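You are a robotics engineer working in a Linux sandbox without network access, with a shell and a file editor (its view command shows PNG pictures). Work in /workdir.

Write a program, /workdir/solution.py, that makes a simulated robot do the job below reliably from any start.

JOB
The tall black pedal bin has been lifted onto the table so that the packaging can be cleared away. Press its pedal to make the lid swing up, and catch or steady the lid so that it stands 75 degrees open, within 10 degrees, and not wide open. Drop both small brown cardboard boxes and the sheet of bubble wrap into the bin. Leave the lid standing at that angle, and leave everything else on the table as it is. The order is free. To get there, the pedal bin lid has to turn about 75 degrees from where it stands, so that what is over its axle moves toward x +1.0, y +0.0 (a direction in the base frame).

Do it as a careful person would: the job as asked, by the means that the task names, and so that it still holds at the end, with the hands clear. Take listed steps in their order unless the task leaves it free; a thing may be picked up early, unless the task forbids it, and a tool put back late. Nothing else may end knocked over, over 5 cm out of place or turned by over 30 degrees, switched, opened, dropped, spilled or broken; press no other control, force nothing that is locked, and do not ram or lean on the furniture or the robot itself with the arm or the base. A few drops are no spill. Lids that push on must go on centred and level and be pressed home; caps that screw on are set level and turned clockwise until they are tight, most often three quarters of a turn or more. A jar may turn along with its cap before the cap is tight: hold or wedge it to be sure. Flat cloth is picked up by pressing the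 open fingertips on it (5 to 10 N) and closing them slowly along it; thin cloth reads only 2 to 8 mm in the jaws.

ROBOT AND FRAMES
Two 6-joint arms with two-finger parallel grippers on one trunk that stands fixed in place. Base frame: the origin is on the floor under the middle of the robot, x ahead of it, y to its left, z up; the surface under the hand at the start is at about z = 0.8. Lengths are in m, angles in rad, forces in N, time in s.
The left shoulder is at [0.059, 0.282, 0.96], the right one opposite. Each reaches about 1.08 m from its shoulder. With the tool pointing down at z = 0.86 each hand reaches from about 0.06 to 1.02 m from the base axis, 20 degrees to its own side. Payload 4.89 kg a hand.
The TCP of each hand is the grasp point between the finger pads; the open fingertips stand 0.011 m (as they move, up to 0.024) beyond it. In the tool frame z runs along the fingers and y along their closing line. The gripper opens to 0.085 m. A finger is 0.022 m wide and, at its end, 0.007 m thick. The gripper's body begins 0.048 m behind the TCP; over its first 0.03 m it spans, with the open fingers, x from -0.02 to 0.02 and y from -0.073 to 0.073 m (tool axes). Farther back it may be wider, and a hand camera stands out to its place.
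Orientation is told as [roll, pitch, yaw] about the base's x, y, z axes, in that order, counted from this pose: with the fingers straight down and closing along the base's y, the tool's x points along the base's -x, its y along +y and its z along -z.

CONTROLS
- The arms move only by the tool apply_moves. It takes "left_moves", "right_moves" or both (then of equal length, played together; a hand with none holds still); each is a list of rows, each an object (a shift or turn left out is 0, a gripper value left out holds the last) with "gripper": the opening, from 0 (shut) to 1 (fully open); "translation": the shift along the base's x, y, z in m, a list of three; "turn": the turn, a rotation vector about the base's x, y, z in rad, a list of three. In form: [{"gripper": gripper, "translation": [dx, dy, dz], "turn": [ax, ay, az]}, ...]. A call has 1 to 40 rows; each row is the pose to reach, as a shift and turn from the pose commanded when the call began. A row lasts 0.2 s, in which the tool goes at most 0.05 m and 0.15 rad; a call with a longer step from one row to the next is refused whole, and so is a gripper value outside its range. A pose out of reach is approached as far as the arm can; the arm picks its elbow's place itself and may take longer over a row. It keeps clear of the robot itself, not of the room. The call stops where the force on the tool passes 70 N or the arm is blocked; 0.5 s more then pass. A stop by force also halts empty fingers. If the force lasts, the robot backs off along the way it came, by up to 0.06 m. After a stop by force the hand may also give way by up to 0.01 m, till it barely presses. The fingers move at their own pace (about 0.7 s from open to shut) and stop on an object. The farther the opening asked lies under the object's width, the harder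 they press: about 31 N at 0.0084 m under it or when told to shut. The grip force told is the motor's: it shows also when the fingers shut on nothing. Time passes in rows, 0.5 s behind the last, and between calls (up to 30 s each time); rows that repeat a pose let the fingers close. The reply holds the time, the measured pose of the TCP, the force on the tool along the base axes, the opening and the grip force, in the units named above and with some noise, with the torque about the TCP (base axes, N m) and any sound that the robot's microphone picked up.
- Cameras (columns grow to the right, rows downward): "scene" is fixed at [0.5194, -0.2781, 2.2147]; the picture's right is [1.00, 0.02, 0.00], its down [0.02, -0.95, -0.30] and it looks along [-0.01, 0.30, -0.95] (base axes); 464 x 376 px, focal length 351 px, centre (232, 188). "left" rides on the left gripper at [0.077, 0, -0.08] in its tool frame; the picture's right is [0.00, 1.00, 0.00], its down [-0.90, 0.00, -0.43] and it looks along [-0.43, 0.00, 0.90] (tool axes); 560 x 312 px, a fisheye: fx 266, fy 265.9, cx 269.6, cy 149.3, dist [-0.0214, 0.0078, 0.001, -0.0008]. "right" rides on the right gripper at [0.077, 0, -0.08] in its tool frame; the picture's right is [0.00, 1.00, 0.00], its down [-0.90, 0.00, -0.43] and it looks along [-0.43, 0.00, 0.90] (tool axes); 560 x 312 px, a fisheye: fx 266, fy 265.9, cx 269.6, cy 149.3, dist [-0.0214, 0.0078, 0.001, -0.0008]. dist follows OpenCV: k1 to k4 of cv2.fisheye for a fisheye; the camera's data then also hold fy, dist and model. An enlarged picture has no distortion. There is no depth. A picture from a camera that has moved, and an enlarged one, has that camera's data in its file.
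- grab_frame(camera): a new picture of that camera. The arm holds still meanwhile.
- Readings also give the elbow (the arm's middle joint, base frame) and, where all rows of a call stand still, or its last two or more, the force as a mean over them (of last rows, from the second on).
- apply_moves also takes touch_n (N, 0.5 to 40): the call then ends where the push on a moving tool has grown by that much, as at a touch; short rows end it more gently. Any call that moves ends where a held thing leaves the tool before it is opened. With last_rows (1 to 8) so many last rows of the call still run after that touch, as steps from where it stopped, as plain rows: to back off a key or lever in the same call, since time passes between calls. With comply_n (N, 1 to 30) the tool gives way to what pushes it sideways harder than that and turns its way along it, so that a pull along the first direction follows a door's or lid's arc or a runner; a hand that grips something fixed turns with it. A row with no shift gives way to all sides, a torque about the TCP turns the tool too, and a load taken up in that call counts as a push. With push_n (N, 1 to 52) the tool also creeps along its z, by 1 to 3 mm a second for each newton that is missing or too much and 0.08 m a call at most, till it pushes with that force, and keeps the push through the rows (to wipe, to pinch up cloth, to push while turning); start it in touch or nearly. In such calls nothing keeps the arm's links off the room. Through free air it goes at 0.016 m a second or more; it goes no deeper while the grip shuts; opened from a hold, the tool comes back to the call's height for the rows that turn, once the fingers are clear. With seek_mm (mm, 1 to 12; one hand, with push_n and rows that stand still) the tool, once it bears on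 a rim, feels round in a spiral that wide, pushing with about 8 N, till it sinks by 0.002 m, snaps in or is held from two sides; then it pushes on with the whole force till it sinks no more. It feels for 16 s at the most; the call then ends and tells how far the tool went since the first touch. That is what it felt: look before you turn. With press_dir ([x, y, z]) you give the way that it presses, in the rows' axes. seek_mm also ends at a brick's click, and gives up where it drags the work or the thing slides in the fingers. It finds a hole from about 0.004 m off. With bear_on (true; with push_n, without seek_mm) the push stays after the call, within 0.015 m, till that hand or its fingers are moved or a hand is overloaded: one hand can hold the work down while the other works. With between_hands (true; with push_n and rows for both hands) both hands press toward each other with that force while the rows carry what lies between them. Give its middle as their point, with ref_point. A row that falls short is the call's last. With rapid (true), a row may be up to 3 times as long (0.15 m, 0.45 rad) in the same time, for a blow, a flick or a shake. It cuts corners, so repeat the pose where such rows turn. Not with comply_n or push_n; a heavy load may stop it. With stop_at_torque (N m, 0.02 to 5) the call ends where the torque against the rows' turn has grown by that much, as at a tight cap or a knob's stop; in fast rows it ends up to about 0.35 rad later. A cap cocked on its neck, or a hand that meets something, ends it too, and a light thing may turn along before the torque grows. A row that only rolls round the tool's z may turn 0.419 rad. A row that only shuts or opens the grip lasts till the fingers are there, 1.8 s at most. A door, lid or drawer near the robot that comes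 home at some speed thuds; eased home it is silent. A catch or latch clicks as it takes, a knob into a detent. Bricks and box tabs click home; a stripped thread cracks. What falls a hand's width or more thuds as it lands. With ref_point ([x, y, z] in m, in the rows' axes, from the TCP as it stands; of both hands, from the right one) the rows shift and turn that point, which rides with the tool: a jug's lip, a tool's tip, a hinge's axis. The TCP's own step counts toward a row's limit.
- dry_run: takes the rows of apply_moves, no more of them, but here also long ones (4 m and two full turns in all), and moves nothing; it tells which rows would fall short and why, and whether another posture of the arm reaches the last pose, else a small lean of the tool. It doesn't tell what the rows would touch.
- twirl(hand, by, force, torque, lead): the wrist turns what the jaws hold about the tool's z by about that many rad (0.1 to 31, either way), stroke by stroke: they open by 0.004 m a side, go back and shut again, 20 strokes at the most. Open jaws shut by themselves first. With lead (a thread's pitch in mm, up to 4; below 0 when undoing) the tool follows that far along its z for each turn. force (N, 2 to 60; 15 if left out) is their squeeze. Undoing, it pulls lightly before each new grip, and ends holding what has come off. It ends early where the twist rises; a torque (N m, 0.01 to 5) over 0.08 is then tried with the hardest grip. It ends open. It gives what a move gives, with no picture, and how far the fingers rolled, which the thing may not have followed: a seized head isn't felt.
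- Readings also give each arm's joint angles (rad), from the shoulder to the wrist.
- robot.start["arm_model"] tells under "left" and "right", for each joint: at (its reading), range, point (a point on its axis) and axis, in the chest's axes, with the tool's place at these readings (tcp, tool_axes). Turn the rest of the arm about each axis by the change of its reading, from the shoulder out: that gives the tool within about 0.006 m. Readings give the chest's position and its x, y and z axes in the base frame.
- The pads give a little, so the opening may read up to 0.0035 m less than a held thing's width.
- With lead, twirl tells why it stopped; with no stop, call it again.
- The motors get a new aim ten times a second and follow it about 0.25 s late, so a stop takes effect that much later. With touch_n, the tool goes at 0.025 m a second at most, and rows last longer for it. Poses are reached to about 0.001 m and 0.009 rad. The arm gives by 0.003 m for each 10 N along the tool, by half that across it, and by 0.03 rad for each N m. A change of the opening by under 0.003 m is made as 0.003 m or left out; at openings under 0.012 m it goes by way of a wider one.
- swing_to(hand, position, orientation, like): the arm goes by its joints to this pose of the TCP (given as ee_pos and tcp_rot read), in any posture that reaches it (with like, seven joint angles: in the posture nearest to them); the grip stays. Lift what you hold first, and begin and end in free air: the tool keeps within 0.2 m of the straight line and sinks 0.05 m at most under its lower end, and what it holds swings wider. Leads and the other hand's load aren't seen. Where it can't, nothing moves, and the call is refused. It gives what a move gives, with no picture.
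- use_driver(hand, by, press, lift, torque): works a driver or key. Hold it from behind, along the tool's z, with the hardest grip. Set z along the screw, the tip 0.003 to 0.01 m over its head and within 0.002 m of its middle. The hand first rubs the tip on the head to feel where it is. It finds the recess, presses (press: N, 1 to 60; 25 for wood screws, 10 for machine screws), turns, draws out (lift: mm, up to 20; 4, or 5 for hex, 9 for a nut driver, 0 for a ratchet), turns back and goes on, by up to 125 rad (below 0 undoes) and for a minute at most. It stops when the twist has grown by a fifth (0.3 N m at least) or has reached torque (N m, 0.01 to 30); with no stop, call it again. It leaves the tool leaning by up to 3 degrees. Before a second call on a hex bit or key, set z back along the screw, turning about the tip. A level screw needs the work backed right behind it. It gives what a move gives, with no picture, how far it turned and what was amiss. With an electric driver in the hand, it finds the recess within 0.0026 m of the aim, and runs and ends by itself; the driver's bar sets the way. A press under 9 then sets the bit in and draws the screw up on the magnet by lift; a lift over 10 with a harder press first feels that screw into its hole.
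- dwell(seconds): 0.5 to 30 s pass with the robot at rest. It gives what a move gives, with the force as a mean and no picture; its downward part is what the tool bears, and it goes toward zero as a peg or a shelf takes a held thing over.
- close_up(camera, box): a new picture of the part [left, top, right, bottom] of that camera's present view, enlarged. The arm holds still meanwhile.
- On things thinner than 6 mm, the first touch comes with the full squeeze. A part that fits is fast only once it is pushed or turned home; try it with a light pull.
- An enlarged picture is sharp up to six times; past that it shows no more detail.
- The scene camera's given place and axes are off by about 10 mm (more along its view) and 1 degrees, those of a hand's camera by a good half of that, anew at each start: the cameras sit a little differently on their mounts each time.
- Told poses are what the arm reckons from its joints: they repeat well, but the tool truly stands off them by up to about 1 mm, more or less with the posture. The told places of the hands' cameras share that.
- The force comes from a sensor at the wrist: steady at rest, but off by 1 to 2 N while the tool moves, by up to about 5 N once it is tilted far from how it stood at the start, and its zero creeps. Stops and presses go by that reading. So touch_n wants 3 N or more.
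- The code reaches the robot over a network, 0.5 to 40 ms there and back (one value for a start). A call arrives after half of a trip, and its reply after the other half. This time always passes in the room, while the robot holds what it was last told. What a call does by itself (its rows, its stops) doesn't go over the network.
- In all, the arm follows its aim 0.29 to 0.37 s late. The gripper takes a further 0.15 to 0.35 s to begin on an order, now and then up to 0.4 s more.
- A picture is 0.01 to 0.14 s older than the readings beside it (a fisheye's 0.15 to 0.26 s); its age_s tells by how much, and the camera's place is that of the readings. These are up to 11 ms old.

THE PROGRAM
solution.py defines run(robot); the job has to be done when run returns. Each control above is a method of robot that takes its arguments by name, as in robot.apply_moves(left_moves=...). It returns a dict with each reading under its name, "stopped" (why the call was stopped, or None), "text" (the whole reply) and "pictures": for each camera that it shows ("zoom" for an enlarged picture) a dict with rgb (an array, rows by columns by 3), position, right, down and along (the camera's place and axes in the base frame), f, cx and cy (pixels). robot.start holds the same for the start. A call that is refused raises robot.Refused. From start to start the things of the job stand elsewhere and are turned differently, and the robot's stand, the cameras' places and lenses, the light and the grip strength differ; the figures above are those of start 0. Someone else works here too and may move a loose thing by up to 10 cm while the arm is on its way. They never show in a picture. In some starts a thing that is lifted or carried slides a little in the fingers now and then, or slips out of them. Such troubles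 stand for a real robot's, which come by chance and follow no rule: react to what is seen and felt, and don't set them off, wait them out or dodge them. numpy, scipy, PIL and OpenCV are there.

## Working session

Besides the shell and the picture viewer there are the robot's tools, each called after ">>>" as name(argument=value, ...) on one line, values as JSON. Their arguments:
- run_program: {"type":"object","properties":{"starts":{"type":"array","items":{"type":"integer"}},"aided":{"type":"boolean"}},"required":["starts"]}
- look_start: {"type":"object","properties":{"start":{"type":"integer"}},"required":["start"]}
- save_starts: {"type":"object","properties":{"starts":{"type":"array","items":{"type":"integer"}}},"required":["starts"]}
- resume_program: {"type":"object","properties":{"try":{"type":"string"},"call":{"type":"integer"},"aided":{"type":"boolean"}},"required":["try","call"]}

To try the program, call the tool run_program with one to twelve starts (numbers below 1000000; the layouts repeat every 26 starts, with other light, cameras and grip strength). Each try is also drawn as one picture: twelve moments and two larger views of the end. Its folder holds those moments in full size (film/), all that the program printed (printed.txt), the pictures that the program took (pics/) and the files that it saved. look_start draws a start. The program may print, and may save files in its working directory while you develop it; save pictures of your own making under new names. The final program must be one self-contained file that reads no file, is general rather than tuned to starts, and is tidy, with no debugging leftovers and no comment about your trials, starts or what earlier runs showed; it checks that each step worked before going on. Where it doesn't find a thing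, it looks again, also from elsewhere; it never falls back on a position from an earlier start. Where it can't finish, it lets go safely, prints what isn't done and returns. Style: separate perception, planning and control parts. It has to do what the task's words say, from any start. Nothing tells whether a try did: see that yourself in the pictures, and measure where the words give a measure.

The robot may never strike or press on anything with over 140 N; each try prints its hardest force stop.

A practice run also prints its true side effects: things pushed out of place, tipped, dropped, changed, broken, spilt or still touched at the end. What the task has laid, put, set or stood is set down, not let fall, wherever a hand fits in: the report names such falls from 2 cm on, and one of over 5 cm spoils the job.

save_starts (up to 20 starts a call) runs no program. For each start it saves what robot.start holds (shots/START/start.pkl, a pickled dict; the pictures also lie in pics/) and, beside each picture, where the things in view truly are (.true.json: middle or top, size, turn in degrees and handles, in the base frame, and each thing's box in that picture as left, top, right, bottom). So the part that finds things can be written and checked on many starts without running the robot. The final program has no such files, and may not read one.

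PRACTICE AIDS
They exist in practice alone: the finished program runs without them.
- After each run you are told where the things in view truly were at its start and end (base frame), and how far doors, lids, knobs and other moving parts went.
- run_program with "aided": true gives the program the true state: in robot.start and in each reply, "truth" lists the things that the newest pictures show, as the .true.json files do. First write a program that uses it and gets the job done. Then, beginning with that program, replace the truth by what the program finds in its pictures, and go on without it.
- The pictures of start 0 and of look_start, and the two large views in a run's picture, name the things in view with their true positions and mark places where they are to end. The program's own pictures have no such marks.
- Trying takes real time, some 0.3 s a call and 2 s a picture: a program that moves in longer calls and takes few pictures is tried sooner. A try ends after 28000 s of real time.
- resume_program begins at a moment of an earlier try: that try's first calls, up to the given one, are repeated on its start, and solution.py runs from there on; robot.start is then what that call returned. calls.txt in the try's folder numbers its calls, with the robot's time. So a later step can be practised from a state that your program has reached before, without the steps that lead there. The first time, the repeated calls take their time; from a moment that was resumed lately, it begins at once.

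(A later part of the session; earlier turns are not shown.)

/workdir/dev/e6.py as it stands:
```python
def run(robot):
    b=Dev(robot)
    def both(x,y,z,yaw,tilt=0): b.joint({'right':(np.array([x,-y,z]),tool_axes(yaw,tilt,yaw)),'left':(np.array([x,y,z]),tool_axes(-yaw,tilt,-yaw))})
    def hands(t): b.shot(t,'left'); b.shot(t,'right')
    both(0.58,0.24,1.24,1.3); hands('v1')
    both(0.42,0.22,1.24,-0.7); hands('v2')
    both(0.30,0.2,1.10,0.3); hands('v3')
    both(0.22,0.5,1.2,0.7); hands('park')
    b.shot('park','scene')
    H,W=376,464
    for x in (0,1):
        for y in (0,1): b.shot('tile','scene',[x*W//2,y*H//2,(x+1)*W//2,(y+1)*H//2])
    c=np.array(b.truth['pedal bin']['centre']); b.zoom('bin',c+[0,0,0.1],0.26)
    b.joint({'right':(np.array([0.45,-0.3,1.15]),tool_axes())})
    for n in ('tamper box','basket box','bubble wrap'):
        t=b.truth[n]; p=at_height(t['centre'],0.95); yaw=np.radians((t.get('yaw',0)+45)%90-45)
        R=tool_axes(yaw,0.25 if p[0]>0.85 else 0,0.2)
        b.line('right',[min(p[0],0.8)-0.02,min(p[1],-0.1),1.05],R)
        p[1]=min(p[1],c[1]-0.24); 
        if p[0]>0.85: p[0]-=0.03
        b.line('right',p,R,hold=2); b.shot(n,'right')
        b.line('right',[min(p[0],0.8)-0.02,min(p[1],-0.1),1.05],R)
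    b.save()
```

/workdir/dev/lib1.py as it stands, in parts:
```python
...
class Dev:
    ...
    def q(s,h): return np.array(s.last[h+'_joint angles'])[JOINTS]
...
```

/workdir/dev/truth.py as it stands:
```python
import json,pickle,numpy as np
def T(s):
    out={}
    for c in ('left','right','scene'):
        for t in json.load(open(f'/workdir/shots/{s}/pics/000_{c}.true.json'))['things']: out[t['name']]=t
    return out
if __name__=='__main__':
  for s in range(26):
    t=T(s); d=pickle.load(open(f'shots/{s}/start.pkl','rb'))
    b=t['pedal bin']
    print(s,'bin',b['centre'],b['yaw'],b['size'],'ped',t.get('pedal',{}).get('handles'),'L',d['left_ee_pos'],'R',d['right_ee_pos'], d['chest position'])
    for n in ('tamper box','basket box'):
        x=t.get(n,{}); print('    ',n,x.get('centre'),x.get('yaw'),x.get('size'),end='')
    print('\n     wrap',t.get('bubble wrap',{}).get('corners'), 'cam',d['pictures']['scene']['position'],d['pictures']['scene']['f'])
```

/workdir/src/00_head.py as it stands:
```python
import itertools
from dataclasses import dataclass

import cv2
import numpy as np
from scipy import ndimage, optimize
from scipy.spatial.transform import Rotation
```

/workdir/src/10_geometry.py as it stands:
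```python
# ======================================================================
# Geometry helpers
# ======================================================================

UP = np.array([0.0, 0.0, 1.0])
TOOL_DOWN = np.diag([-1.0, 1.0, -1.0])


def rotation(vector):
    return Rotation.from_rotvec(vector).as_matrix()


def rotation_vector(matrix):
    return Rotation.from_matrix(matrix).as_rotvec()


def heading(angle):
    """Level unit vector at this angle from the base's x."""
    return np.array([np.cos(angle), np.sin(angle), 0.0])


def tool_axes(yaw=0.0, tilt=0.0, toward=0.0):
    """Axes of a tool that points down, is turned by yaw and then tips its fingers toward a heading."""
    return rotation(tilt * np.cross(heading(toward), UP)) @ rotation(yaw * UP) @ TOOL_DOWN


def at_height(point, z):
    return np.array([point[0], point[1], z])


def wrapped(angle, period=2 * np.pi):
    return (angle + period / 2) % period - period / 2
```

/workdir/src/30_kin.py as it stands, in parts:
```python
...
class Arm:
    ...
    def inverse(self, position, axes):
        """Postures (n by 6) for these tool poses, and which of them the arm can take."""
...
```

>>> run_program(starts=[4,9,21,25], aided=true)

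```text
start 4: the program crashed; ended at 10 s after 9 calls; force stops 0; side effects: none; picture: runs/009_start4/film.png
truly, at the start (base frame, m): pedal middle [0.732, 0.196, 0.839], turned to -0.0 degrees (shut 0.0, open 6.0); pedal bin lid middle [0.723, 0.345, 1.163], turned to -0.0 degrees (shut 0.0, open 94.0); tamper box middle [0.885, 0.038, 0.834], turned 15.0 degrees; pedal bin middle [0.723, 0.346, 0.972], turned 4.0 degrees; bubble wrap middle [0.644, 0.081, 0.803], its own corners [[0.595, 0.178, 0.809], [0.597, -0.017, 0.809], [0.703, -0.02, 0.803], [0.695, 0.179, 0.803]], 100% lying open; basket box middle [0.623, -0.103, 0.832], turned -144.0 degrees; tamper cap middle [0.56, -0.33, 0.858], turned -90.0 degrees; coffee tamper middle [0.56, -0.33, 0.831], turned -90.0 degrees; basket box lid middle [0.626, -0.107, 0.864], turned to -0.0 degrees (shut 0.0, open 150.0); tamping mat middle [0.56, -0.33, 0.803], turned -86.0 degrees
truly, at the end (base frame, m): pedal middle [0.732, 0.196, 0.839], turned to -0.0 degrees (shut 0.0, open 6.0); pedal bin lid middle [0.723, 0.345, 1.163], turned to -0.0 degrees (shut 0.0, open 94.0); tamper box middle [0.885, 0.038, 0.834], turned 15.0 degrees; pedal bin middle [0.723, 0.346, 0.972], turned 4.0 degrees; bubble wrap middle [0.644, 0.081, 0.803], its own corners [[0.595, 0.178, 0.809], [0.597, -0.017, 0.809], [0.703, -0.02, 0.803], [0.695, 0.179, 0.803]], 100% lying open; basket box middle [0.623, -0.103, 0.832], turned -144.0 degrees; tamper cap middle [0.56, -0.33, 0.858], turned -90.0 degrees; coffee tamper middle [0.56, -0.33, 0.831], turned -90.0 degrees; basket box lid middle [0.626, -0.107, 0.864], turned to -0.0 degrees (shut 0.0, open 150.0); tamping mat middle [0.56, -0.33, 0.803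], turned -86.0 degrees
truly, parts that move: pedal turns from 0 (shut) to 6 (open) degrees: -0 at the start, -0 to -0 on the way, -0 at the end; pedal bin lid turns from 0 (shut) to 94 (open) degrees: -0 at the start, -0 to -0 on the way, -0 at the end; basket box lid turns from 0 (shut) to 150 (open) degrees: -0 at the start, -0 to -0 on the way, -0 at the end
Traceback (most recent call last):
  File "solution.py", line 207, in run
    both(0.22,0.5,1.2,0.7); hands('park')
    ~~~~^^^^^^^^^^^^^^^^^^
  File "solution.py", line 202, in both
    def both(x,y,z,yaw,tilt=0): b.joint({'right':(np.array([x,-y,z]),tool_axes(yaw,tilt,yaw)),'left':(np.array([x,y,z]),tool_axes(-yaw,tilt,-yaw))})
                                ~~~~~~~^^^^^^^^^^^^^^^^^^^^^^^^^^^^^^^^^^^^^^^^^^^^^^^^^^^^^^^^^^^^^^^^^^^^^^^^^^^^^^^^^^^^^^^^^^^^^^^^^^^^^^^^^^^^^
  File "solution.py", line 178, in joint
    q,ok=s.arm[h].inverse(p,R); assert ok[0],(h,p,q); qs[h]=q[0]
                                       ~~^^^
AssertionError: ('right', array([ 0.22, -0.5 ,  1.2 ]), array([[-1.31068445, -0.84630771,  1.87973221,  1.03342449,  1.57079633,
        -2.01068445]]))

start 9: the program crashed; ended at 10 s after 9 calls; force stops 0; side effects: none; picture: runs/009_start9/film.png
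truly, at the start (base frame, m): pedal middle [0.782, 0.317, 0.839], turned to -0.0 degrees (shut 0.0, open 6.0); pedal bin lid middle [0.633, 0.318, 1.163], turned to -0.0 degrees (shut 0.0, open 94.0); tamper box middle [0.662, -0.098, 0.834], turned -159.0 degrees; pedal bin middle [0.632, 0.318, 0.972], turned 90.0 degrees; bubble wrap middle [0.644, 0.081, 0.803], its own corners [[0.595, 0.178, 0.809], [0.597, -0.017, 0.809], [0.703, -0.02, 0.803], [0.695, 0.179, 0.803]], 100% lying open; basket box middle [0.451, 0.051, 0.832], turned 44.0 degrees; tamper cap middle [0.56, -0.33, 0.858], turned -90.0 degrees; coffee tamper middle [0.56, -0.33, 0.831], turned -90.0 degrees; tamper box lid middle [0.664, -0.102, 0.868], turned to -0.0 degrees (shut 0.0, open 150.0); tamping mat middle [0.56, -0.33, 0.803], turned -86.0 degrees
truly, at the end (base frame, m): pedal middle [0.782, 0.317, 0.839], turned to -0.0 degrees (shut 0.0, open 6.0); pedal bin lid middle [0.633, 0.318, 1.163], turned to -0.0 degrees (shut 0.0, open 94.0); tamper box middle [0.662, -0.098, 0.834], turned -159.0 degrees; pedal bin middle [0.632, 0.318, 0.972], turned 90.0 degrees; bubble wrap middle [0.644, 0.081, 0.803], its own corners [[0.595, 0.178, 0.809], [0.597, -0.017, 0.809], [0.703, -0.02, 0.803], [0.695, 0.179, 0.803]], 100% lying open; basket box middle [0.451, 0.051, 0.832], turned 44.0 degrees; basket box lid middle [0.448, 0.054, 0.864], turned to -0.0 degrees (shut 0.0, open 150.0); tamper cap middle [0.56, -0.33, 0.858], turned -90.0 degrees; coffee tamper middle [0.56, -0.33, 0.831], turned -90.0 degrees; tamping mat middle [0.56, -0.33, 0.803], turned -86.0 degrees; tamper box lid middle [0.664, -0.102, 0.868], turned to -0.0 degrees (shut 0.0, open 150.0)
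truly, parts that move: pedal turns from 0 (shut) to 6 (open) degrees: -0 at the start, -0 to -0 on the way, -0 at the end; pedal bin lid turns from 0 (shut) to 94 (open) degrees: -0 at the start, -0 to -0 on the way, -0 at the end; tamper box lid turns from 0 (shut) to 150 (open) degrees: -0 at the start, -0 to -0 on the way, -0 at the end; basket box lid turns from 0 (shut) to 150 (open) degrees: -0 at the start, -0 to -0 on the way, -0 at the end
Traceback (most recent call last):
  File "solution.py", line 207, in run
    both(0.22,0.5,1.2,0.7); hands('park')
    ~~~~^^^^^^^^^^^^^^^^^^
  File "solution.py", line 202, in both
    def both(x,y,z,yaw,tilt=0): b.joint({'right':(np.array([x,-y,z]),tool_axes(yaw,tilt,yaw)),'left':(np.array([x,y,z]),tool_axes(-yaw,tilt,-yaw))})
                                ~~~~~~~^^^^^^^^^^^^^^^^^^^^^^^^^^^^^^^^^^^^^^^^^^^^^^^^^^^^^^^^^^^^^^^^^^^^^^^^^^^^^^^^^^^^^^^^^^^^^^^^^^^^^^^^^^^^^
  File "solution.py", line 178, in joint
    q,ok=s.arm[h].inverse(p,R); assert ok[0],(h,p,q); qs[h]=q[0]
                                       ~~^^^
AssertionError: ('right', array([ 0.22, -0.5 ,  1.2 ]), array([[-1.30899228, -0.846664  ,  1.88112477,  1.03446077,  1.57079633,
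        -2.00899228]]))

start 21: the program crashed; ended at 10 s after 9 calls; force stops 0; side effects: none; picture: runs/009_start21/film.png
truly, at the start (base frame, m): pedal middle [0.931, -0.008, 0.839], turned to -0.0 degrees (shut 0.0, open 6.0); pedal bin lid middle [0.782, 0.002, 1.163], turned to -0.0 degrees (shut 0.0, open 94.0); tamper box middle [0.749, -0.444, 0.834], turned -1.0 degrees; pedal bin middle [0.781, 0.002, 0.972], turned 86.0 degrees; bubble wrap middle [0.694, -0.269, 0.803], its own corners [[0.645, -0.172, 0.809], [0.647, -0.368, 0.809], [0.753, -0.37, 0.803], [0.745, -0.171, 0.803]], 100% lying open; basket box middle [0.477, -0.313, 0.832], turned -24.0 degrees; brew lever middle [0.647, 0.37, 1.048], turned to -0.0 degrees (shut 0.0, open 62.0); piston rod middle [0.832, 0.37, 1.072], slid to -0.0 (shut 0.0, open 0.036); milk pitcher middle [0.43, 0.368, 0.847], turned -90.0 degrees; espresso cup middle [0.59, 0.25, 0.828], turned 110.0 degrees; portafilter middle [0.792, 0.418, 0.949], turned 130.0 degrees; espresso cup middle [0.575, 0.16, 0.828], turned 180.0 degrees; measuring jug middle [0.59, 0.53, 0.872], turned -78.0 degrees
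truly, at the end (base frame, m): pedal middle [0.931, -0.008, 0.839], turned to -0.0 degrees (shut 0.0, open 6.0); pedal bin lid middle [0.782, 0.002, 1.163], turned to -0.0 degrees (shut 0.0, open 94.0); tamper box middle [0.749, -0.444, 0.834], turned -1.0 degrees; pedal bin middle [0.781, 0.002, 0.972], turned 86.0 degrees; bubble wrap middle [0.694, -0.269, 0.803], its own corners [[0.645, -0.172, 0.809], [0.647, -0.368, 0.809], [0.753, -0.37, 0.803], [0.745, -0.171, 0.803]], 100% lying open; basket box middle [0.477, -0.313, 0.832], turned -24.0 degrees; basket box lid middle [0.479, -0.309, 0.864], turned to -0.0 degrees (shut 0.0, open 150.0); milk pitcher middle [0.43, 0.368, 0.847], turned -90.0 degrees; brew lever middle [0.647, 0.37, 1.048], turned to -0.0 degrees (shut 0.0, open 62.0); espresso cup middle [0.575, 0.16, 0.828], turned 180.0 degrees; espresso cup middle [0.59, 0.25, 0.828], turned 110.0 degrees
truly, parts that move: pedal turns from 0 (shut) to 6 (open) degrees: -0 at the start, -0 to -0 on the way, -0 at the end; pedal bin lid turns from 0 (shut) to 94 (open) degrees: -0 at the start, -0 to -0 on the way, -0 at the end; brew lever turns from 0 (shut) to 62 (open) degrees: -0 at the start, -0 to -0 on the way, -0 at the end; piston rod slides from 0 (shut) to 36 (open) mm: -0 at the start, -0 to -0 on the way, -0 at the end; basket box lid turns from 0 (shut) to 150 (open) degrees: -0 at the start, -0 to -0 on the way, -0 at the end; steam wand turns from 0 (shut) to 55 (open) degrees: -0 at the start, -0 to -0 on the way, -0 at the end; steam knob turns from 0 (shut) to 120 (open) degrees: 0 at the start, 0 to 0 on the way, 0 at the end
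Traceback (most recent call last):
  File "solution.py", line 207, in run
    both(0.22,0.5,1.2,0.7); hands('park')
    ~~~~^^^^^^^^^^^^^^^^^^
  File "solution.py", line 202, in both
    def both(x,y,z,yaw,tilt=0): b.joint({'right':(np.array([x,-y,z]),tool_axes(yaw,tilt,yaw)),'left':(np.array([x,y,z]),tool_axes(-yaw,tilt,-yaw))})
                                ~~~~~~~^^^^^^^^^^^^^^^^^^^^^^^^^^^^^^^^^^^^^^^^^^^^^^^^^^^^^^^^^^^^^^^^^^^^^^^^^^^^^^^^^^^^^^^^^^^^^^^^^^^^^^^^^^^^^
  File "solution.py", line 178, in joint
    q,ok=s.arm[h].inverse(p,R); assert ok[0],(h,p,q); qs[h]=q[0]
                                       ~~^^^
AssertionError: ('right', array([ 0.22, -0.5 ,  1.2 ]), array([[-1.30954591, -0.84618939,  1.88006331,  1.03387392,  1.57079633,
        -2.00954591]]))

start 25: the program crashed; ended at 10 s after 9 calls; force stops 0; side effects: none; picture: runs/009_start25/film.png
truly, at the start (base frame, m): pedal middle [0.53, 0.27, 0.839], turned to -0.0 degrees (shut 0.0, open 6.0); pedal bin lid middle [0.679, 0.27, 1.163], turned to -0.0 degrees (shut 0.0, open 94.0); tamper box middle [0.559, -0.177, 0.834], turned 177.0 degrees; pedal bin middle [0.68, 0.27, 0.972], turned -90.0 degrees; bubble wrap middle [0.644, 0.031, 0.803], its own corners [[0.595, 0.128, 0.809], [0.597, -0.067, 0.809], [0.703, -0.07, 0.803], [0.695, 0.129, 0.803]], 100% lying open; basket box middle [0.265, -0.219, 0.832], turned -61.0 degrees; tamper box lid middle [0.559, -0.181, 0.868], turned to -0.0 degrees (shut 0.0, open 150.0); tamper cap middle [0.56, -0.38, 0.858], turned -90.0 degrees; coffee tamper middle [0.56, -0.38, 0.831], turned -90.0 degrees; tamping mat middle [0.56, -0.38, 0.803], turned -86.0 degrees; basket box lid middle [0.269, -0.217, 0.864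], turned to -0.0 degrees (shut 0.0, open 150.0)
truly, at the end (base frame, m): pedal middle [0.53, 0.27, 0.839], turned to -0.0 degrees (shut 0.0, open 6.0); pedal bin lid middle [0.679, 0.27, 1.163], turned to -0.0 degrees (shut 0.0, open 94.0); tamper box middle [0.559, -0.177, 0.834], turned 177.0 degrees; pedal bin middle [0.68, 0.27, 0.972], turned -90.0 degrees; bubble wrap middle [0.644, 0.031, 0.803], its own corners [[0.595, 0.128, 0.809], [0.597, -0.067, 0.809], [0.703, -0.07, 0.803], [0.695, 0.129, 0.803]], 100% lying open; basket box middle [0.265, -0.219, 0.832], turned -61.0 degrees; basket box lid middle [0.269, -0.217, 0.864], turned to -0.0 degrees (shut 0.0, open 150.0); tamper box lid middle [0.559, -0.181, 0.868], turned to -0.0 degrees (shut 0.0, open 150.0); tamper cap middle [0.56, -0.38, 0.858], turned -90.0 degrees; coffee tamper middle [0.56, -0.38, 0.831], turned -90.0 degrees; tamping mat middle [0.56, -0.38, 0.803], turned -86.0 degrees; espresso cup middle [0.525, 0.46, 0.828], turned 180.0 degrees
truly, parts that move: pedal turns from 0 (shut) to 6 (open) degrees: -0 at the start, -0 to -0 on the way, -0 at the end; pedal bin lid turns from 0 (shut) to 94 (open) degrees: -0 at the start, -0 to -0 on the way, -0 at the end; tamper box lid turns from 0 (shut) to 150 (open) degrees: -0 at the start, -0 to -0 on the way, -0 at the end; basket box lid turns from 0 (shut) to 150 (open) degrees: -0 at the start, -0 to -0 on the way, -0 at the end
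Traceback (most recent call last):
  File "solution.py", line 207, in run
    both(0.22,0.5,1.2,0.7); hands('park')
    ~~~~^^^^^^^^^^^^^^^^^^
  File "solution.py", line 202, in both
    def both(x,y,z,yaw,tilt=0): b.joint({'right':(np.array([x,-y,z]),tool_axes(yaw,tilt,yaw)),'left':(np.array([x,y,z]),tool_axes(-yaw,tilt,-yaw))})
                                ~~~~~~~^^^^^^^^^^^^^^^^^^^^^^^^^^^^^^^^^^^^^^^^^^^^^^^^^^^^^^^^^^^^^^^^^^^^^^^^^^^^^^^^^^^^^^^^^^^^^^^^^^^^^^^^^^^^^
  File "solution.py", line 178, in joint
    q,ok=s.arm[h].inverse(p,R); assert ok[0],(h,p,q); qs[h]=q[0]
                                       ~~^^^
AssertionError: ('right', array([ 0.22, -0.5 ,  1.2 ]), array([[-1.31217439, -0.8472352 ,  1.88094942,  1.03371422,  1.57079633,
        -2.01217439]]))
```

```bash
cd /workdir; sed -i 's/both(0.22,0.5,1.2,0.7)/both(0.30,0.42,1.2,0.5)/' dev/e6.py; cat src/00_head.py src/10_geometry.py src/30_kin.py dev/lib1.py dev/e6.py > solution.py
cat > dev/mock0.py <<'E'
import pickle,json,sys,numpy as np
sys.path.insert(0,'/workdir/dev')
from truth import T
ns={}; exec(open('/workdir/solution.py').read(),ns)
from scipy.spatial.transform import Rotation as Rot
class M:
    def __init__(s,k):
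        s.start=pickle.load(open(f'/workdir/shots/{k}/start.pkl','rb')); s.start['truth']=list(T(k).values()); s.s=dict(s.start)
        s.arm={h:ns['Arm'](h,s.start) for h in('left','right')}
    def apply_moves(s,**kw):
        for h in s.arm:
            rows=kw.get(h+'_moves')
            if not rows: continue
            p=np.array(s.s[h+'_ee_pos']);R=ns['R_of'](s.s[h+'_tcp_rot'])
            for r in rows:
                P=p+r['translation'];Q=ns['rotation'](r['turn'])@R; q,ok=s.arm[h].inverse(P,Q)
            if not ok[0]: print('bad',h,P.round(3),q.round(2))
            s.s[h+'_ee_pos']=list(P); s.s[h+'_tcp_rot']=Rot.from_matrix(Q@ns['TOOL_DOWN']).as_euler('xyz'); s.s[h+'_joint angles']=np.insert(q[0],2,0)
        return dict(s.s)
    def grab_frame(s,camera): return dict(s.s)
    def close_up(s,camera,box): return dict(s.s)
import os; os.chdir('/tmp')
for k in range(26): ns['run'](M(k))
E
python3 dev/mock0.py
```

```text
(no output)
```

>>> run_program(starts=[4,9,21,25,3,17,13,8], aided=true)

```text
start 4: the program ran to its end; ended at 34 s after 31 calls; force stops 0; side effects: none; picture: runs/010_start4/film.png
truly, at the start (base frame, m): pedal middle [0.732, 0.196, 0.839], turned to -0.0 degrees (shut 0.0, open 6.0); pedal bin lid middle [0.723, 0.345, 1.163], turned to -0.0 degrees (shut 0.0, open 94.0); tamper box middle [0.885, 0.038, 0.834], turned 15.0 degrees; pedal bin middle [0.723, 0.346, 0.972], turned 4.0 degrees; bubble wrap middle [0.644, 0.081, 0.803], its own corners [[0.595, 0.178, 0.809], [0.597, -0.017, 0.809], [0.703, -0.02, 0.803], [0.695, 0.179, 0.803]], 100% lying open; basket box middle [0.623, -0.103, 0.832], turned -144.0 degrees; tamper cap middle [0.56, -0.33, 0.858], turned -90.0 degrees; coffee tamper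 middle [0.56, -0.33, 0.831], turned -90.0 degrees; basket box lid middle [0.626, -0.107, 0.864], turned to -0.0 degrees (shut 0.0, open 150.0); tamping mat middle [0.56, -0.33, 0.803], turned -86.0 degrees
truly, at the end (base frame, m): pedal middle [0.732, 0.196, 0.839], turned to -0.0 degrees (shut 0.0, open 6.0); pedal bin lid middle [0.723, 0.345, 1.163], turned to -0.0 degrees (shut 0.0, open 94.0); tamper box middle [0.885, 0.038, 0.834], turned 15.0 degrees; pedal bin middle [0.723, 0.346, 0.972], turned 4.0 degrees; bubble wrap middle [0.644, 0.081, 0.803], its own corners [[0.595, 0.178, 0.809], [0.597, -0.017, 0.809], [0.703, -0.02, 0.803], [0.695, 0.179, 0.803]], 100% lying open; basket box middle [0.623, -0.103, 0.832], turned -144.0 degrees; basket box lid middle [0.626, -0.107, 0.864], turned to -0.0 degrees (shut 0.0, open 150.0); tamper cap middle [0.56, -0.33, 0.858], turned -90.0 degrees; latte cup middle [0.756, 0.071, 0.839], turned -90.0 degrees; coffee tamper middle [0.56, -0.33, 0.831], turned -90.0 degrees; marker pen middle [0.859, -0.154, 0.805], turned 121.0 degrees; tamping mat middle [0.56, -0.33, 0.803], turned -86.0 degrees; tamper box lid middle [0.884, 0.042, 0.868], turned to -0.0 degrees (shut 0.0, open 150.0); marker cap middle [0.902, -0.128, 0.805], turned 121.0 degrees; teaspoon middle [0.715, -0.36, 0.807], turned -10.0 degrees; cotton cord middle [0.926, -0.189, 0.805]
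truly, parts that move: pedal turns from 0 (shut) to 6 (open) degrees: -0 at the start, -0 to -0 on the way, -0 at the end; pedal bin lid turns from 0 (shut) to 94 (open) degrees: -0 at the start, -0 to -0 on the way, -0 at the end; basket box lid turns from 0 (shut) to 150 (open) degrees: -0 at the start, -0 to -0 on the way, -0 at the end; brew lever turns from 0 (shut) to 62 (open) degrees: -0 at the start, -0 to -0 on the way, -0 at the end; tamper box lid turns from 0 (shut) to 150 (open) degrees: -0 at the start, -0 to -0 on the way, -0 at the end

start 9: the program ran to its end; ended at 32 s after 31 calls; force stops 0; side effects: none; picture: runs/010_start9/film.png
truly, at the start (base frame, m): pedal middle [0.782, 0.317, 0.839], turned to -0.0 degrees (shut 0.0, open 6.0); pedal bin lid middle [0.633, 0.318, 1.163], turned to -0.0 degrees (shut 0.0, open 94.0); tamper box middle [0.662, -0.098, 0.834], turned -159.0 degrees; pedal bin middle [0.632, 0.318, 0.972], turned 90.0 degrees; bubble wrap middle [0.644, 0.081, 0.803], its own corners [[0.595, 0.178, 0.809], [0.597, -0.017, 0.809], [0.703, -0.02, 0.803], [0.695, 0.179, 0.803]], 100% lying open; basket box middle [0.451, 0.051, 0.832], turned 44.0 degrees; tamper cap middle [0.56, -0.33, 0.858], turned -90.0 degrees; coffee tamper middle [0.56, -0.33, 0.831], turned -90.0 degrees; tamper box lid middle [0.664, -0.102, 0.868], turned to -0.0 degrees (shut 0.0, open 150.0); tamping mat middle [0.56, -0.33, 0.803], turned -86.0 degrees
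truly, at the end (base frame, m): pedal middle [0.782, 0.317, 0.839], turned to -0.0 degrees (shut 0.0, open 6.0); pedal bin lid middle [0.633, 0.318, 1.163], turned to -0.0 degrees (shut 0.0, open 94.0); tamper box middle [0.662, -0.098, 0.834], turned -159.0 degrees; pedal bin middle [0.632, 0.318, 0.972], turned 90.0 degrees; bubble wrap middle [0.644, 0.081, 0.803], its own corners [[0.595, 0.178, 0.809], [0.597, -0.017, 0.809], [0.703, -0.02, 0.803], [0.695, 0.179, 0.803]], 100% lying open; basket box middle [0.451, 0.051, 0.832], turned 44.0 degrees; tamper box lid middle [0.664, -0.102, 0.868], turned to -0.0 degrees (shut 0.0, open 150.0); basket box lid middle [0.448, 0.054, 0.864], turned to -0.0 degrees (shut 0.0, open 150.0); latte cup middle [0.756, 0.071, 0.839], turned -90.0 degrees; tamper cap middle [0.56, -0.33, 0.858], turned -90.0 degrees; coffee tamper middle [0.56, -0.33, 0.831], turned -90.0 degrees; marker pen middle [0.859, -0.154, 0.805], turned 121.0 degrees; tamping mat middle [0.56, -0.33, 0.803], turned -86.0 degrees; marker cap middle [0.902, -0.128, 0.805], turned 121.0 degrees; teaspoon middle [0.715, -0.36, 0.807], turned -10.0 degrees; cotton cord middle [0.926, -0.189, 0.805]
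truly, parts that move: pedal turns from 0 (shut) to 6 (open) degrees: -0 at the start, -0 to -0 on the way, -0 at the end; pedal bin lid turns from 0 (shut) to 94 (open) degrees: -0 at the start, -0 to -0 on the way, -0 at the end; tamper box lid turns from 0 (shut) to 150 (open) degrees: -0 at the start, -0 to -0 on the way, -0 at the end; basket box lid turns from 0 (shut) to 150 (open) degrees: -0 at the start, -0 to -0 on the way, -0 at the end; brew lever turns from 0 (shut) to 62 (open) degrees: -0 at the start, -0 to -0 on the way, -0 at the end

start 21: the program ran to its end; ended at 29 s after 31 calls; force stops 0; side effects: none; picture: runs/010_start21/film.png
truly, at the start (base frame, m): pedal middle [0.931, -0.008, 0.839], turned to -0.0 degrees (shut 0.0, open 6.0); pedal bin lid middle [0.782, 0.002, 1.163], turned to -0.0 degrees (shut 0.0, open 94.0); tamper box middle [0.749, -0.444, 0.834], turned -1.0 degrees; pedal bin middle [0.781, 0.002, 0.972], turned 86.0 degrees; bubble wrap middle [0.694, -0.269, 0.803], its own corners [[0.645, -0.172, 0.809], [0.647, -0.368, 0.809], [0.753, -0.37, 0.803], [0.745, -0.171, 0.803]], 100% lying open; basket box middle [0.477, -0.313, 0.832], turned -24.0 degrees; brew lever middle [0.647, 0.37, 1.048], turned to -0.0 degrees (shut 0.0, open 62.0); piston rod middle [0.832, 0.37, 1.072], slid to -0.0 (shut 0.0, open 0.036); milk pitcher middle [0.43, 0.368, 0.847], turned -90.0 degrees; espresso cup middle [0.59, 0.25, 0.828], turned 110.0 degrees; portafilter middle [0.792, 0.418, 0.949], turned 130.0 degrees; espresso cup middle [0.575, 0.16, 0.828], turned 180.0 degrees; measuring jug middle [0.59, 0.53, 0.872], turned -78.0 degrees
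truly, at the end (base frame, m): pedal middle [0.931, -0.008, 0.839], turned to -0.0 degrees (shut 0.0, open 6.0); pedal bin lid middle [0.782, 0.002, 1.163], turned to -0.0 degrees (shut 0.0, open 94.0); tamper box middle [0.749, -0.444, 0.834], turned -1.0 degrees; pedal bin middle [0.781, 0.002, 0.972], turned 86.0 degrees; bubble wrap middle [0.694, -0.269, 0.803], its own corners [[0.645, -0.172, 0.809], [0.647, -0.368, 0.809], [0.753, -0.37, 0.803], [0.745, -0.171, 0.803]], 100% lying open; basket box middle [0.477, -0.313, 0.832], turned -24.0 degrees; latte cup middle [0.806, -0.279, 0.839], turned -90.0 degrees; tamper box lid middle [0.749, -0.44, 0.868], turned to -0.0 degrees (shut 0.0, open 150.0); basket box lid middle [0.479, -0.309, 0.864], turned to -0.0 degrees (shut 0.0, open 150.0); brew lever middle [0.647, 0.37, 1.048], turned to -0.0 degrees (shut 0.0, open 62.0); milk pitcher middle [0.43, 0.368, 0.847], turned -90.0 degrees; marker pen middle [0.908, -0.504, 0.805], turned 121.0 degrees; marker cap middle [0.952, -0.479, 0.805], turned 121.0 degrees
truly, parts that move: pedal turns from 0 (shut) to 6 (open) degrees: -0 at the start, -0 to -0 on the way, -0 at the end; pedal bin lid turns from 0 (shut) to 94 (open) degrees: -0 at the start, -0 to -0 on the way, -0 at the end; brew lever turns from 0 (shut) to 62 (open) degrees: -0 at the start, -0 to -0 on the way, -0 at the end; piston rod slides from 0 (shut) to 36 (open) mm: -0 at the start, -0 to -0 on the way, -0 at the end; basket box lid turns from 0 (shut) to 150 (open) degrees: -0 at the start, -0 to -0 on the way, -0 at the end; steam wand turns from 0 (shut) to 55 (open) degrees: -0 at the start, -0 to -0 on the way, -0 at the end; steam knob turns from 0 (shut) to 120 (open) degrees: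 0 at the start, 0 to 0 on the way, 0 at the end; tamper box lid turns from 0 (shut) to 150 (open) degrees: -0 at the start, -0 to -0 on the way, -0 at the end

start 25: the program ran to its end; ended at 31 s after 31 calls; force stops 0; side effects: none; picture: runs/010_start25/film.png
truly, at the start (base frame, m): pedal middle [0.53, 0.27, 0.839], turned to -0.0 degrees (shut 0.0, open 6.0); pedal bin lid middle [0.679, 0.27, 1.163], turned to -0.0 degrees (shut 0.0, open 94.0); tamper box middle [0.559, -0.177, 0.834], turned 177.0 degrees; pedal bin middle [0.68, 0.27, 0.972], turned -90.0 degrees; bubble wrap middle [0.644, 0.031, 0.803], its own corners [[0.595, 0.128, 0.809], [0.597, -0.067, 0.809], [0.703, -0.07, 0.803], [0.695, 0.129, 0.803]], 100% lying open; basket box middle [0.265, -0.219, 0.832], turned -61.0 degrees; tamper box lid middle [0.559, -0.181, 0.868], turned to -0.0 degrees (shut 0.0, open 150.0); tamper cap middle [0.56, -0.38, 0.858], turned -90.0 degrees; coffee tamper middle [0.56, -0.38, 0.831], turned -90.0 degrees; tamping mat middle [0.56, -0.38, 0.803], turned -86.0 degrees; basket box lid middle [0.269, -0.217, 0.864], turned to -0.0 degrees (shut 0.0, open 150.0)
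truly, at the end (base frame, m): pedal middle [0.53, 0.27, 0.839], turned to -0.0 degrees (shut 0.0, open 6.0); pedal bin lid middle [0.679, 0.27, 1.163], turned to -0.0 degrees (shut 0.0, open 94.0); tamper box middle [0.559, -0.177, 0.834], turned 177.0 degrees; pedal bin middle [0.68, 0.27, 0.972], turned -90.0 degrees; bubble wrap middle [0.644, 0.031, 0.803], its own corners [[0.595, 0.128, 0.809], [0.597, -0.067, 0.809], [0.703, -0.07, 0.803], [0.695, 0.129, 0.803]], 100% lying open; basket box middle [0.265, -0.219, 0.832], turned -61.0 degrees; tamper box lid middle [0.559, -0.181, 0.868], turned to -0.0 degrees (shut 0.0, open 150.0); latte cup middle [0.756, 0.021, 0.839], turned -90.0 degrees; tamper cap middle [0.56, -0.38, 0.858], turned -90.0 degrees; marker pen middle [0.859, -0.204, 0.805], turned 121.0 degrees; coffee tamper middle [0.56, -0.38, 0.831], turned -90.0 degrees; tamping mat middle [0.56, -0.38, 0.803], turned -86.0 degrees; marker cap middle [0.902, -0.178, 0.805], turned 121.0 degrees; cotton cord middle [0.926, -0.239, 0.805]; teaspoon middle [0.715, -0.41, 0.807], turned -10.0 degrees; brew lever middle [0.597, 0.67, 1.048], turned to -0.0 degrees (shut 0.0, open 62.0)
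truly, parts that move: pedal turns from 0 (shut) to 6 (open) degrees: -0 at the start, -0 to -0 on the way, -0 at the end; pedal bin lid turns from 0 (shut) to 94 (open) degrees: -0 at the start, -0 to -0 on the way, -0 at the end; tamper box lid turns from 0 (shut) to 150 (open) degrees: -0 at the start, -0 to -0 on the way, -0 at the end; basket box lid turns from 0 (shut) to 150 (open) degrees: -0 at the start, -0 to -0 on the way, -0 at the end; brew lever turns from 0 (shut) to 62 (open) degrees: -0 at the start, -0 to -0 on the way, -0 at the end

start 3: the program ran to its end; ended at 34 s after 31 calls; force stops 0; side effects: none; picture: runs/010_start3/film.png
truly, at the start (base frame, m): pedal middle [0.53, 0.22, 0.839], turned to -0.0 degrees (shut 0.0, open 6.0); pedal bin lid middle [0.679, 0.22, 1.163], turned to -0.0 degrees (shut 0.0, open 94.0); tamper box middle [0.924, -0.112, 0.834], turned 89.0 degrees; pedal bin middle [0.68, 0.22, 0.972], turned -90.0 degrees; bubble wrap middle [0.644, -0.019, 0.803], its own corners [[0.595, 0.078, 0.809], [0.597, -0.117, 0.809], [0.703, -0.12, 0.803], [0.695, 0.079, 0.803]], 100% lying open; basket box middle [0.344, -0.359, 0.832], turned 73.0 degrees; brew lever middle [0.597, 0.62, 1.048], turned to -0.0 degrees (shut 0.0, open 62.0); tamper cap middle [0.56, -0.43, 0.858], turned -90.0 degrees; basket box lid middle [0.34, -0.358, 0.864], turned to -0.0 degrees (shut 0.0, open 150.0); espresso cup middle [0.525, 0.41, 0.828], turned 180.0 degrees; coffee tamper middle [0.56, -0.43, 0.831], turned -90.0 degrees
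truly, at the end (base frame, m): pedal middle [0.53, 0.22, 0.839], turned to -0.0 degrees (shut 0.0, open 6.0); pedal bin lid middle [0.679, 0.22, 1.163], turned to -0.0 degrees (shut 0.0, open 94.0); tamper box middle [0.924, -0.112, 0.834], turned 89.0 degrees; pedal bin middle [0.68, 0.22, 0.972], turned -90.0 degrees; bubble wrap middle [0.644, -0.019, 0.803], its own corners [[0.595, 0.078, 0.809], [0.597, -0.117, 0.809], [0.703, -0.12, 0.803], [0.695, 0.079, 0.803]], 100% lying open; basket box middle [0.344, -0.359, 0.832], turned 73.0 degrees; latte cup middle [0.756, -0.029, 0.839], turned -90.0 degrees; tamper box lid middle [0.92, -0.112, 0.868], turned to -0.0 degrees (shut 0.0, open 150.0); marker pen middle [0.859, -0.254, 0.805], turned 121.0 degrees; tamper cap middle [0.56, -0.43, 0.858], turned -90.0 degrees; brew lever middle [0.597, 0.62, 1.048], turned to -0.0 degrees (shut 0.0, open 62.0); marker cap middle [0.902, -0.228, 0.805], turned 121.0 degrees; coffee tamper middle [0.56, -0.43, 0.831], turned -90.0 degrees; milk pitcher middle [0.38, 0.618, 0.847], turned -90.0 degrees; tamping mat middle [0.56, -0.43, 0.803], turned -86.0 degrees; basket box lid middle [0.34, -0.358, 0.864], turned to -0.0 degrees (shut 0.0, open 150.0)
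truly, parts that move: pedal turns from 0 (shut) to 6 (open) degrees: -0 at the start, -0 to -0 on the way, -0 at the end; pedal bin lid turns from 0 (shut) to 94 (open) degrees: -0 at the start, -0 to -0 on the way, -0 at the end; brew lever turns from 0 (shut) to 62 (open) degrees: -0 at the start, -0 to -0 on the way, -0 at the end; basket box lid turns from 0 (shut) to 150 (open) degrees: -0 at the start, -0 to -0 on the way, -0 at the end; tamper box lid turns from 0 (shut) to 150 (open) degrees: -0 at the start, -0 to -0 on the way, -0 at the end

start 17: the program ran to its end; ended at 30 s after 31 calls; force stops 0; side effects: none; picture: runs/010_start17/film.png
truly, at the start (base frame, m): pedal middle [0.798, 0.036, 0.839], turned to -0.0 degrees (shut 0.0, open 6.0); pedal bin lid middle [0.773, 0.183, 1.163], turned to -0.0 degrees (shut 0.0, open 94.0); tamper box middle [0.632, -0.307, 0.834], turned 52.0 degrees; pedal bin middle [0.773, 0.184, 0.972], turned 10.0 degrees; bubble wrap middle [0.694, -0.069, 0.803], its own corners [[0.645, 0.028, 0.809], [0.647, -0.167, 0.809], [0.753, -0.17, 0.803], [0.745, 0.029, 0.803]], 100% lying open; basket box middle [0.37, -0.146, 0.832], turned 81.0 degrees; brew lever middle [0.647, 0.57, 1.048], turned to -0.0 degrees (shut 0.0, open 62.0); tamper box lid middle [0.629, -0.304, 0.868], turned to -0.0 degrees (shut 0.0, open 150.0); espresso cup middle [0.575, 0.36, 0.828], turned 180.0 degrees; basket box lid middle [0.366, -0.145, 0.864], turned to -0.0 degrees (shut 0.0, open 150.0); tamper cap middle [0.61, -0.48, 0.858], turned -90.0 degrees; espresso cup middle [0.59, 0.45, 0.828], turned 110.0 degrees
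truly, at the end (base frame, m): pedal middle [0.798, 0.036, 0.839], turned to -0.0 degrees (shut 0.0, open 6.0); pedal bin lid middle [0.773, 0.183, 1.163], turned to -0.0 degrees (shut 0.0, open 94.0); tamper box middle [0.632, -0.307, 0.834], turned 52.0 degrees; pedal bin middle [0.773, 0.184, 0.972], turned 10.0 degrees; bubble wrap middle [0.694, -0.069, 0.803], its own corners [[0.645, 0.028, 0.809], [0.647, -0.167, 0.809], [0.753, -0.17, 0.803], [0.745, 0.029, 0.803]], 100% lying open; basket box middle [0.37, -0.146, 0.832], turned 81.0 degrees; latte cup middle [0.806, -0.079, 0.839], turned -90.0 degrees; tamper box lid middle [0.629, -0.304, 0.868], turned to -0.0 degrees (shut 0.0, open 150.0); basket box lid middle [0.366, -0.145, 0.864], turned to -0.0 degrees (shut 0.0, open 150.0); marker pen middle [0.909, -0.304, 0.805], turned 121.0 degrees; milk pitcher middle [0.43, 0.568, 0.847], turned -90.0 degrees; brew lever middle [0.647, 0.57, 1.048], turned to -0.0 degrees (shut 0.0, open 62.0); marker cap middle [0.952, -0.278, 0.805], turned 121.0 degrees; tamper cap middle [0.61, -0.48, 0.858], turned -90.0 degrees; coffee tamper middle [0.61, -0.48, 0.831], turned -90.0 degrees
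truly, parts that move: pedal turns from 0 (shut) to 6 (open) degrees: -0 at the start, -0 to -0 on the way, -0 at the end; pedal bin lid turns from 0 (shut) to 94 (open) degrees: -0 at the start, -0 to -0 on the way, -0 at the end; brew lever turns from 0 (shut) to 62 (open) degrees: -0 at the start, -0 to -0 on the way, -0 at the end; tamper box lid turns from 0 (shut) to 150 (open) degrees: -0 at the start, -0 to -0 on the way, -0 at the end; basket box lid turns from 0 (shut) to 150 (open) degrees: -0 at the start, -0 to -0 on the way, -0 at the end; piston rod slides from 0 (shut) to 36 (open) mm: -0 at the start, -0 to -0 on the way, -0 at the end

start 13: the program ran to its end; ended at 29 s after 31 calls; force stops 0; side effects: none; picture: runs/010_start13/film.png
truly, at the start (base frame, m): pedal middle [0.53, 0.27, 0.839], turned to -0.0 degrees (shut 0.0, open 6.0); pedal bin lid middle [0.679, 0.27, 1.163], turned to -0.0 degrees (shut 0.0, open 94.0); tamper box middle [0.663, -0.215, 0.834], turned -174.0 degrees; pedal bin middle [0.68, 0.27, 0.972], turned -90.0 degrees; bubble wrap middle [0.644, 0.031, 0.803], its own corners [[0.595, 0.128, 0.809], [0.597, -0.067, 0.809], [0.703, -0.07, 0.803], [0.695, 0.129, 0.803]], 100% lying open; basket box middle [0.68, -0.112, 0.832], turned -6.0 degrees; tamper cap middle [0.56, -0.38, 0.858], turned -90.0 degrees; tamper box lid middle [0.663, -0.219, 0.868], turned to -0.0 degrees (shut 0.0, open 150.0); coffee tamper middle [0.56, -0.38, 0.831], turned -90.0 degrees; basket box lid middle [0.68, -0.108, 0.864], turned to -0.0 degrees (shut 0.0, open 150.0); tamping mat middle [0.56, -0.38, 0.803], turned -86.0 degrees
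truly, at the end (base frame, m): pedal middle [0.53, 0.27, 0.839], turned to -0.0 degrees (shut 0.0, open 6.0); pedal bin lid middle [0.679, 0.27, 1.163], turned to -0.0 degrees (shut 0.0, open 94.0); tamper box middle [0.663, -0.215, 0.834], turned -174.0 degrees; pedal bin middle [0.68, 0.27, 0.972], turned -90.0 degrees; bubble wrap middle [0.644, 0.031, 0.803], its own corners [[0.595, 0.128, 0.809], [0.597, -0.067, 0.809], [0.703, -0.07, 0.803], [0.695, 0.129, 0.803]], 100% lying open; basket box middle [0.68, -0.112, 0.832], turned -6.0 degrees; basket box lid middle [0.68, -0.108, 0.864], turned to -0.0 degrees (shut 0.0, open 150.0); tamper box lid middle [0.663, -0.219, 0.868], turned to -0.0 degrees (shut 0.0, open 150.0); latte cup middle [0.756, 0.021, 0.839], turned -90.0 degrees; tamper cap middle [0.56, -0.38, 0.858], turned -90.0 degrees; marker pen middle [0.859, -0.204, 0.805], turned 121.0 degrees; coffee tamper middle [0.56, -0.38, 0.831], turned -90.0 degrees; tamping mat middle [0.56, -0.38, 0.803], turned -86.0 degrees; marker cap middle [0.902, -0.178, 0.805], turned 121.0 degrees; cotton cord middle [0.926, -0.239, 0.805]; teaspoon middle [0.715, -0.41, 0.807], turned -10.0 degrees
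truly, parts that move: pedal turns from 0 (shut) to 6 (open) degrees: -0 at the start, -0 to -0 on the way, -0 at the end; pedal bin lid turns from 0 (shut) to 94 (open) degrees: -0 at the start, -0 to -0 on the way, -0 at the end; tamper box lid turns from 0 (shut) to 150 (open) degrees: -0 at the start, -0 to -0 on the way, -0 at the end; basket box lid turns from 0 (shut) to 150 (open) degrees: -0 at the start, -0 to -0 on the way, -0 at the end; brew lever turns from 0 (shut) to 62 (open) degrees: -0 at the start, -0 to -0 on the way, -0 at the end

start 8: the program ran to its end; ended at 30 s after 31 calls; force stops 0; side effects: none; picture: runs/010_start8/film.png
truly, at the start (base frame, m): pedal middle [0.63, 0.22, 0.839], turned to -0.0 degrees (shut 0.0, open 6.0); pedal bin lid middle [0.779, 0.22, 1.163], turned to -0.0 degrees (shut 0.0, open 94.0); tamper box middle [0.696, -0.242, 0.834], turned 145.0 degrees; pedal bin middle [0.78, 0.22, 0.972], turned -90.0 degrees; bubble wrap middle [0.744, -0.019, 0.803], its own corners [[0.695, 0.078, 0.809], [0.697, -0.117, 0.809], [0.803, -0.12, 0.803], [0.795, 0.079, 0.803]], 100% lying open; basket box middle [0.519, -0.055, 0.832], turned 83.0 degrees; tamper box lid middle [0.694, -0.246, 0.868], turned to -0.0 degrees (shut 0.0, open 150.0); tamper cap middle [0.66, -0.43, 0.858], turned -90.0 degrees; brew lever middle [0.697, 0.62, 1.048], turned to -0.0 degrees (shut 0.0, open 62.0); basket box lid middle [0.515, -0.054, 0.864], turned to -0.0 degrees (shut 0.0, open 150.0); espresso cup middle [0.625, 0.41, 0.828], turned 180.0 degrees
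truly, at the end (base frame, m): pedal middle [0.63, 0.22, 0.839], turned to -0.0 degrees (shut 0.0, open 6.0); pedal bin lid middle [0.779, 0.22, 1.163], turned to -0.0 degrees (shut 0.0, open 94.0); tamper box middle [0.696, -0.242, 0.834], turned 145.0 degrees; pedal bin middle [0.78, 0.22, 0.972], turned -90.0 degrees; bubble wrap middle [0.744, -0.019, 0.803], its own corners [[0.695, 0.078, 0.809], [0.697, -0.117, 0.809], [0.803, -0.12, 0.803], [0.795, 0.079, 0.803]], 100% lying open; basket box middle [0.519, -0.055, 0.832], turned 83.0 degrees; tamper box lid middle [0.694, -0.246, 0.868], turned to -0.0 degrees (shut 0.0, open 150.0); latte cup middle [0.856, -0.029, 0.839], turned -90.0 degrees; basket box lid middle [0.515, -0.054, 0.864], turned to -0.0 degrees (shut 0.0, open 150.0); marker pen middle [0.959, -0.254, 0.805], turned 121.0 degrees; tamper cap middle [0.66, -0.43, 0.858], turned -90.0 degrees; marker cap middle [1.002, -0.228, 0.805], turned 121.0 degrees; coffee tamper middle [0.66, -0.43, 0.831], turned -90.0 degrees; tamping mat middle [0.66, -0.43, 0.803], turned -86.0 degrees; cotton cord middle [1.026, -0.289, 0.805]; milk pitcher middle [0.48, 0.618, 0.847], turned -90.0 degrees
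truly, parts that move: pedal turns from 0 (shut) to 6 (open) degrees: -0 at the start, -0 to -0 on the way, -0 at the end; pedal bin lid turns from 0 (shut) to 94 (open) degrees: -0 at the start, -0 to -0 on the way, -0 at the end; tamper box lid turns from 0 (shut) to 150 (open) degrees: -0 at the start, -0 to -0 on the way, -0 at the end; brew lever turns from 0 (shut) to 62 (open) degrees: -0 at the start, -0 to -0 on the way, -0 at the end; basket box lid turns from 0 (shut) to 150 (open) degrees: -0 at the start, -0 to -0 on the way, -0 at the end
```

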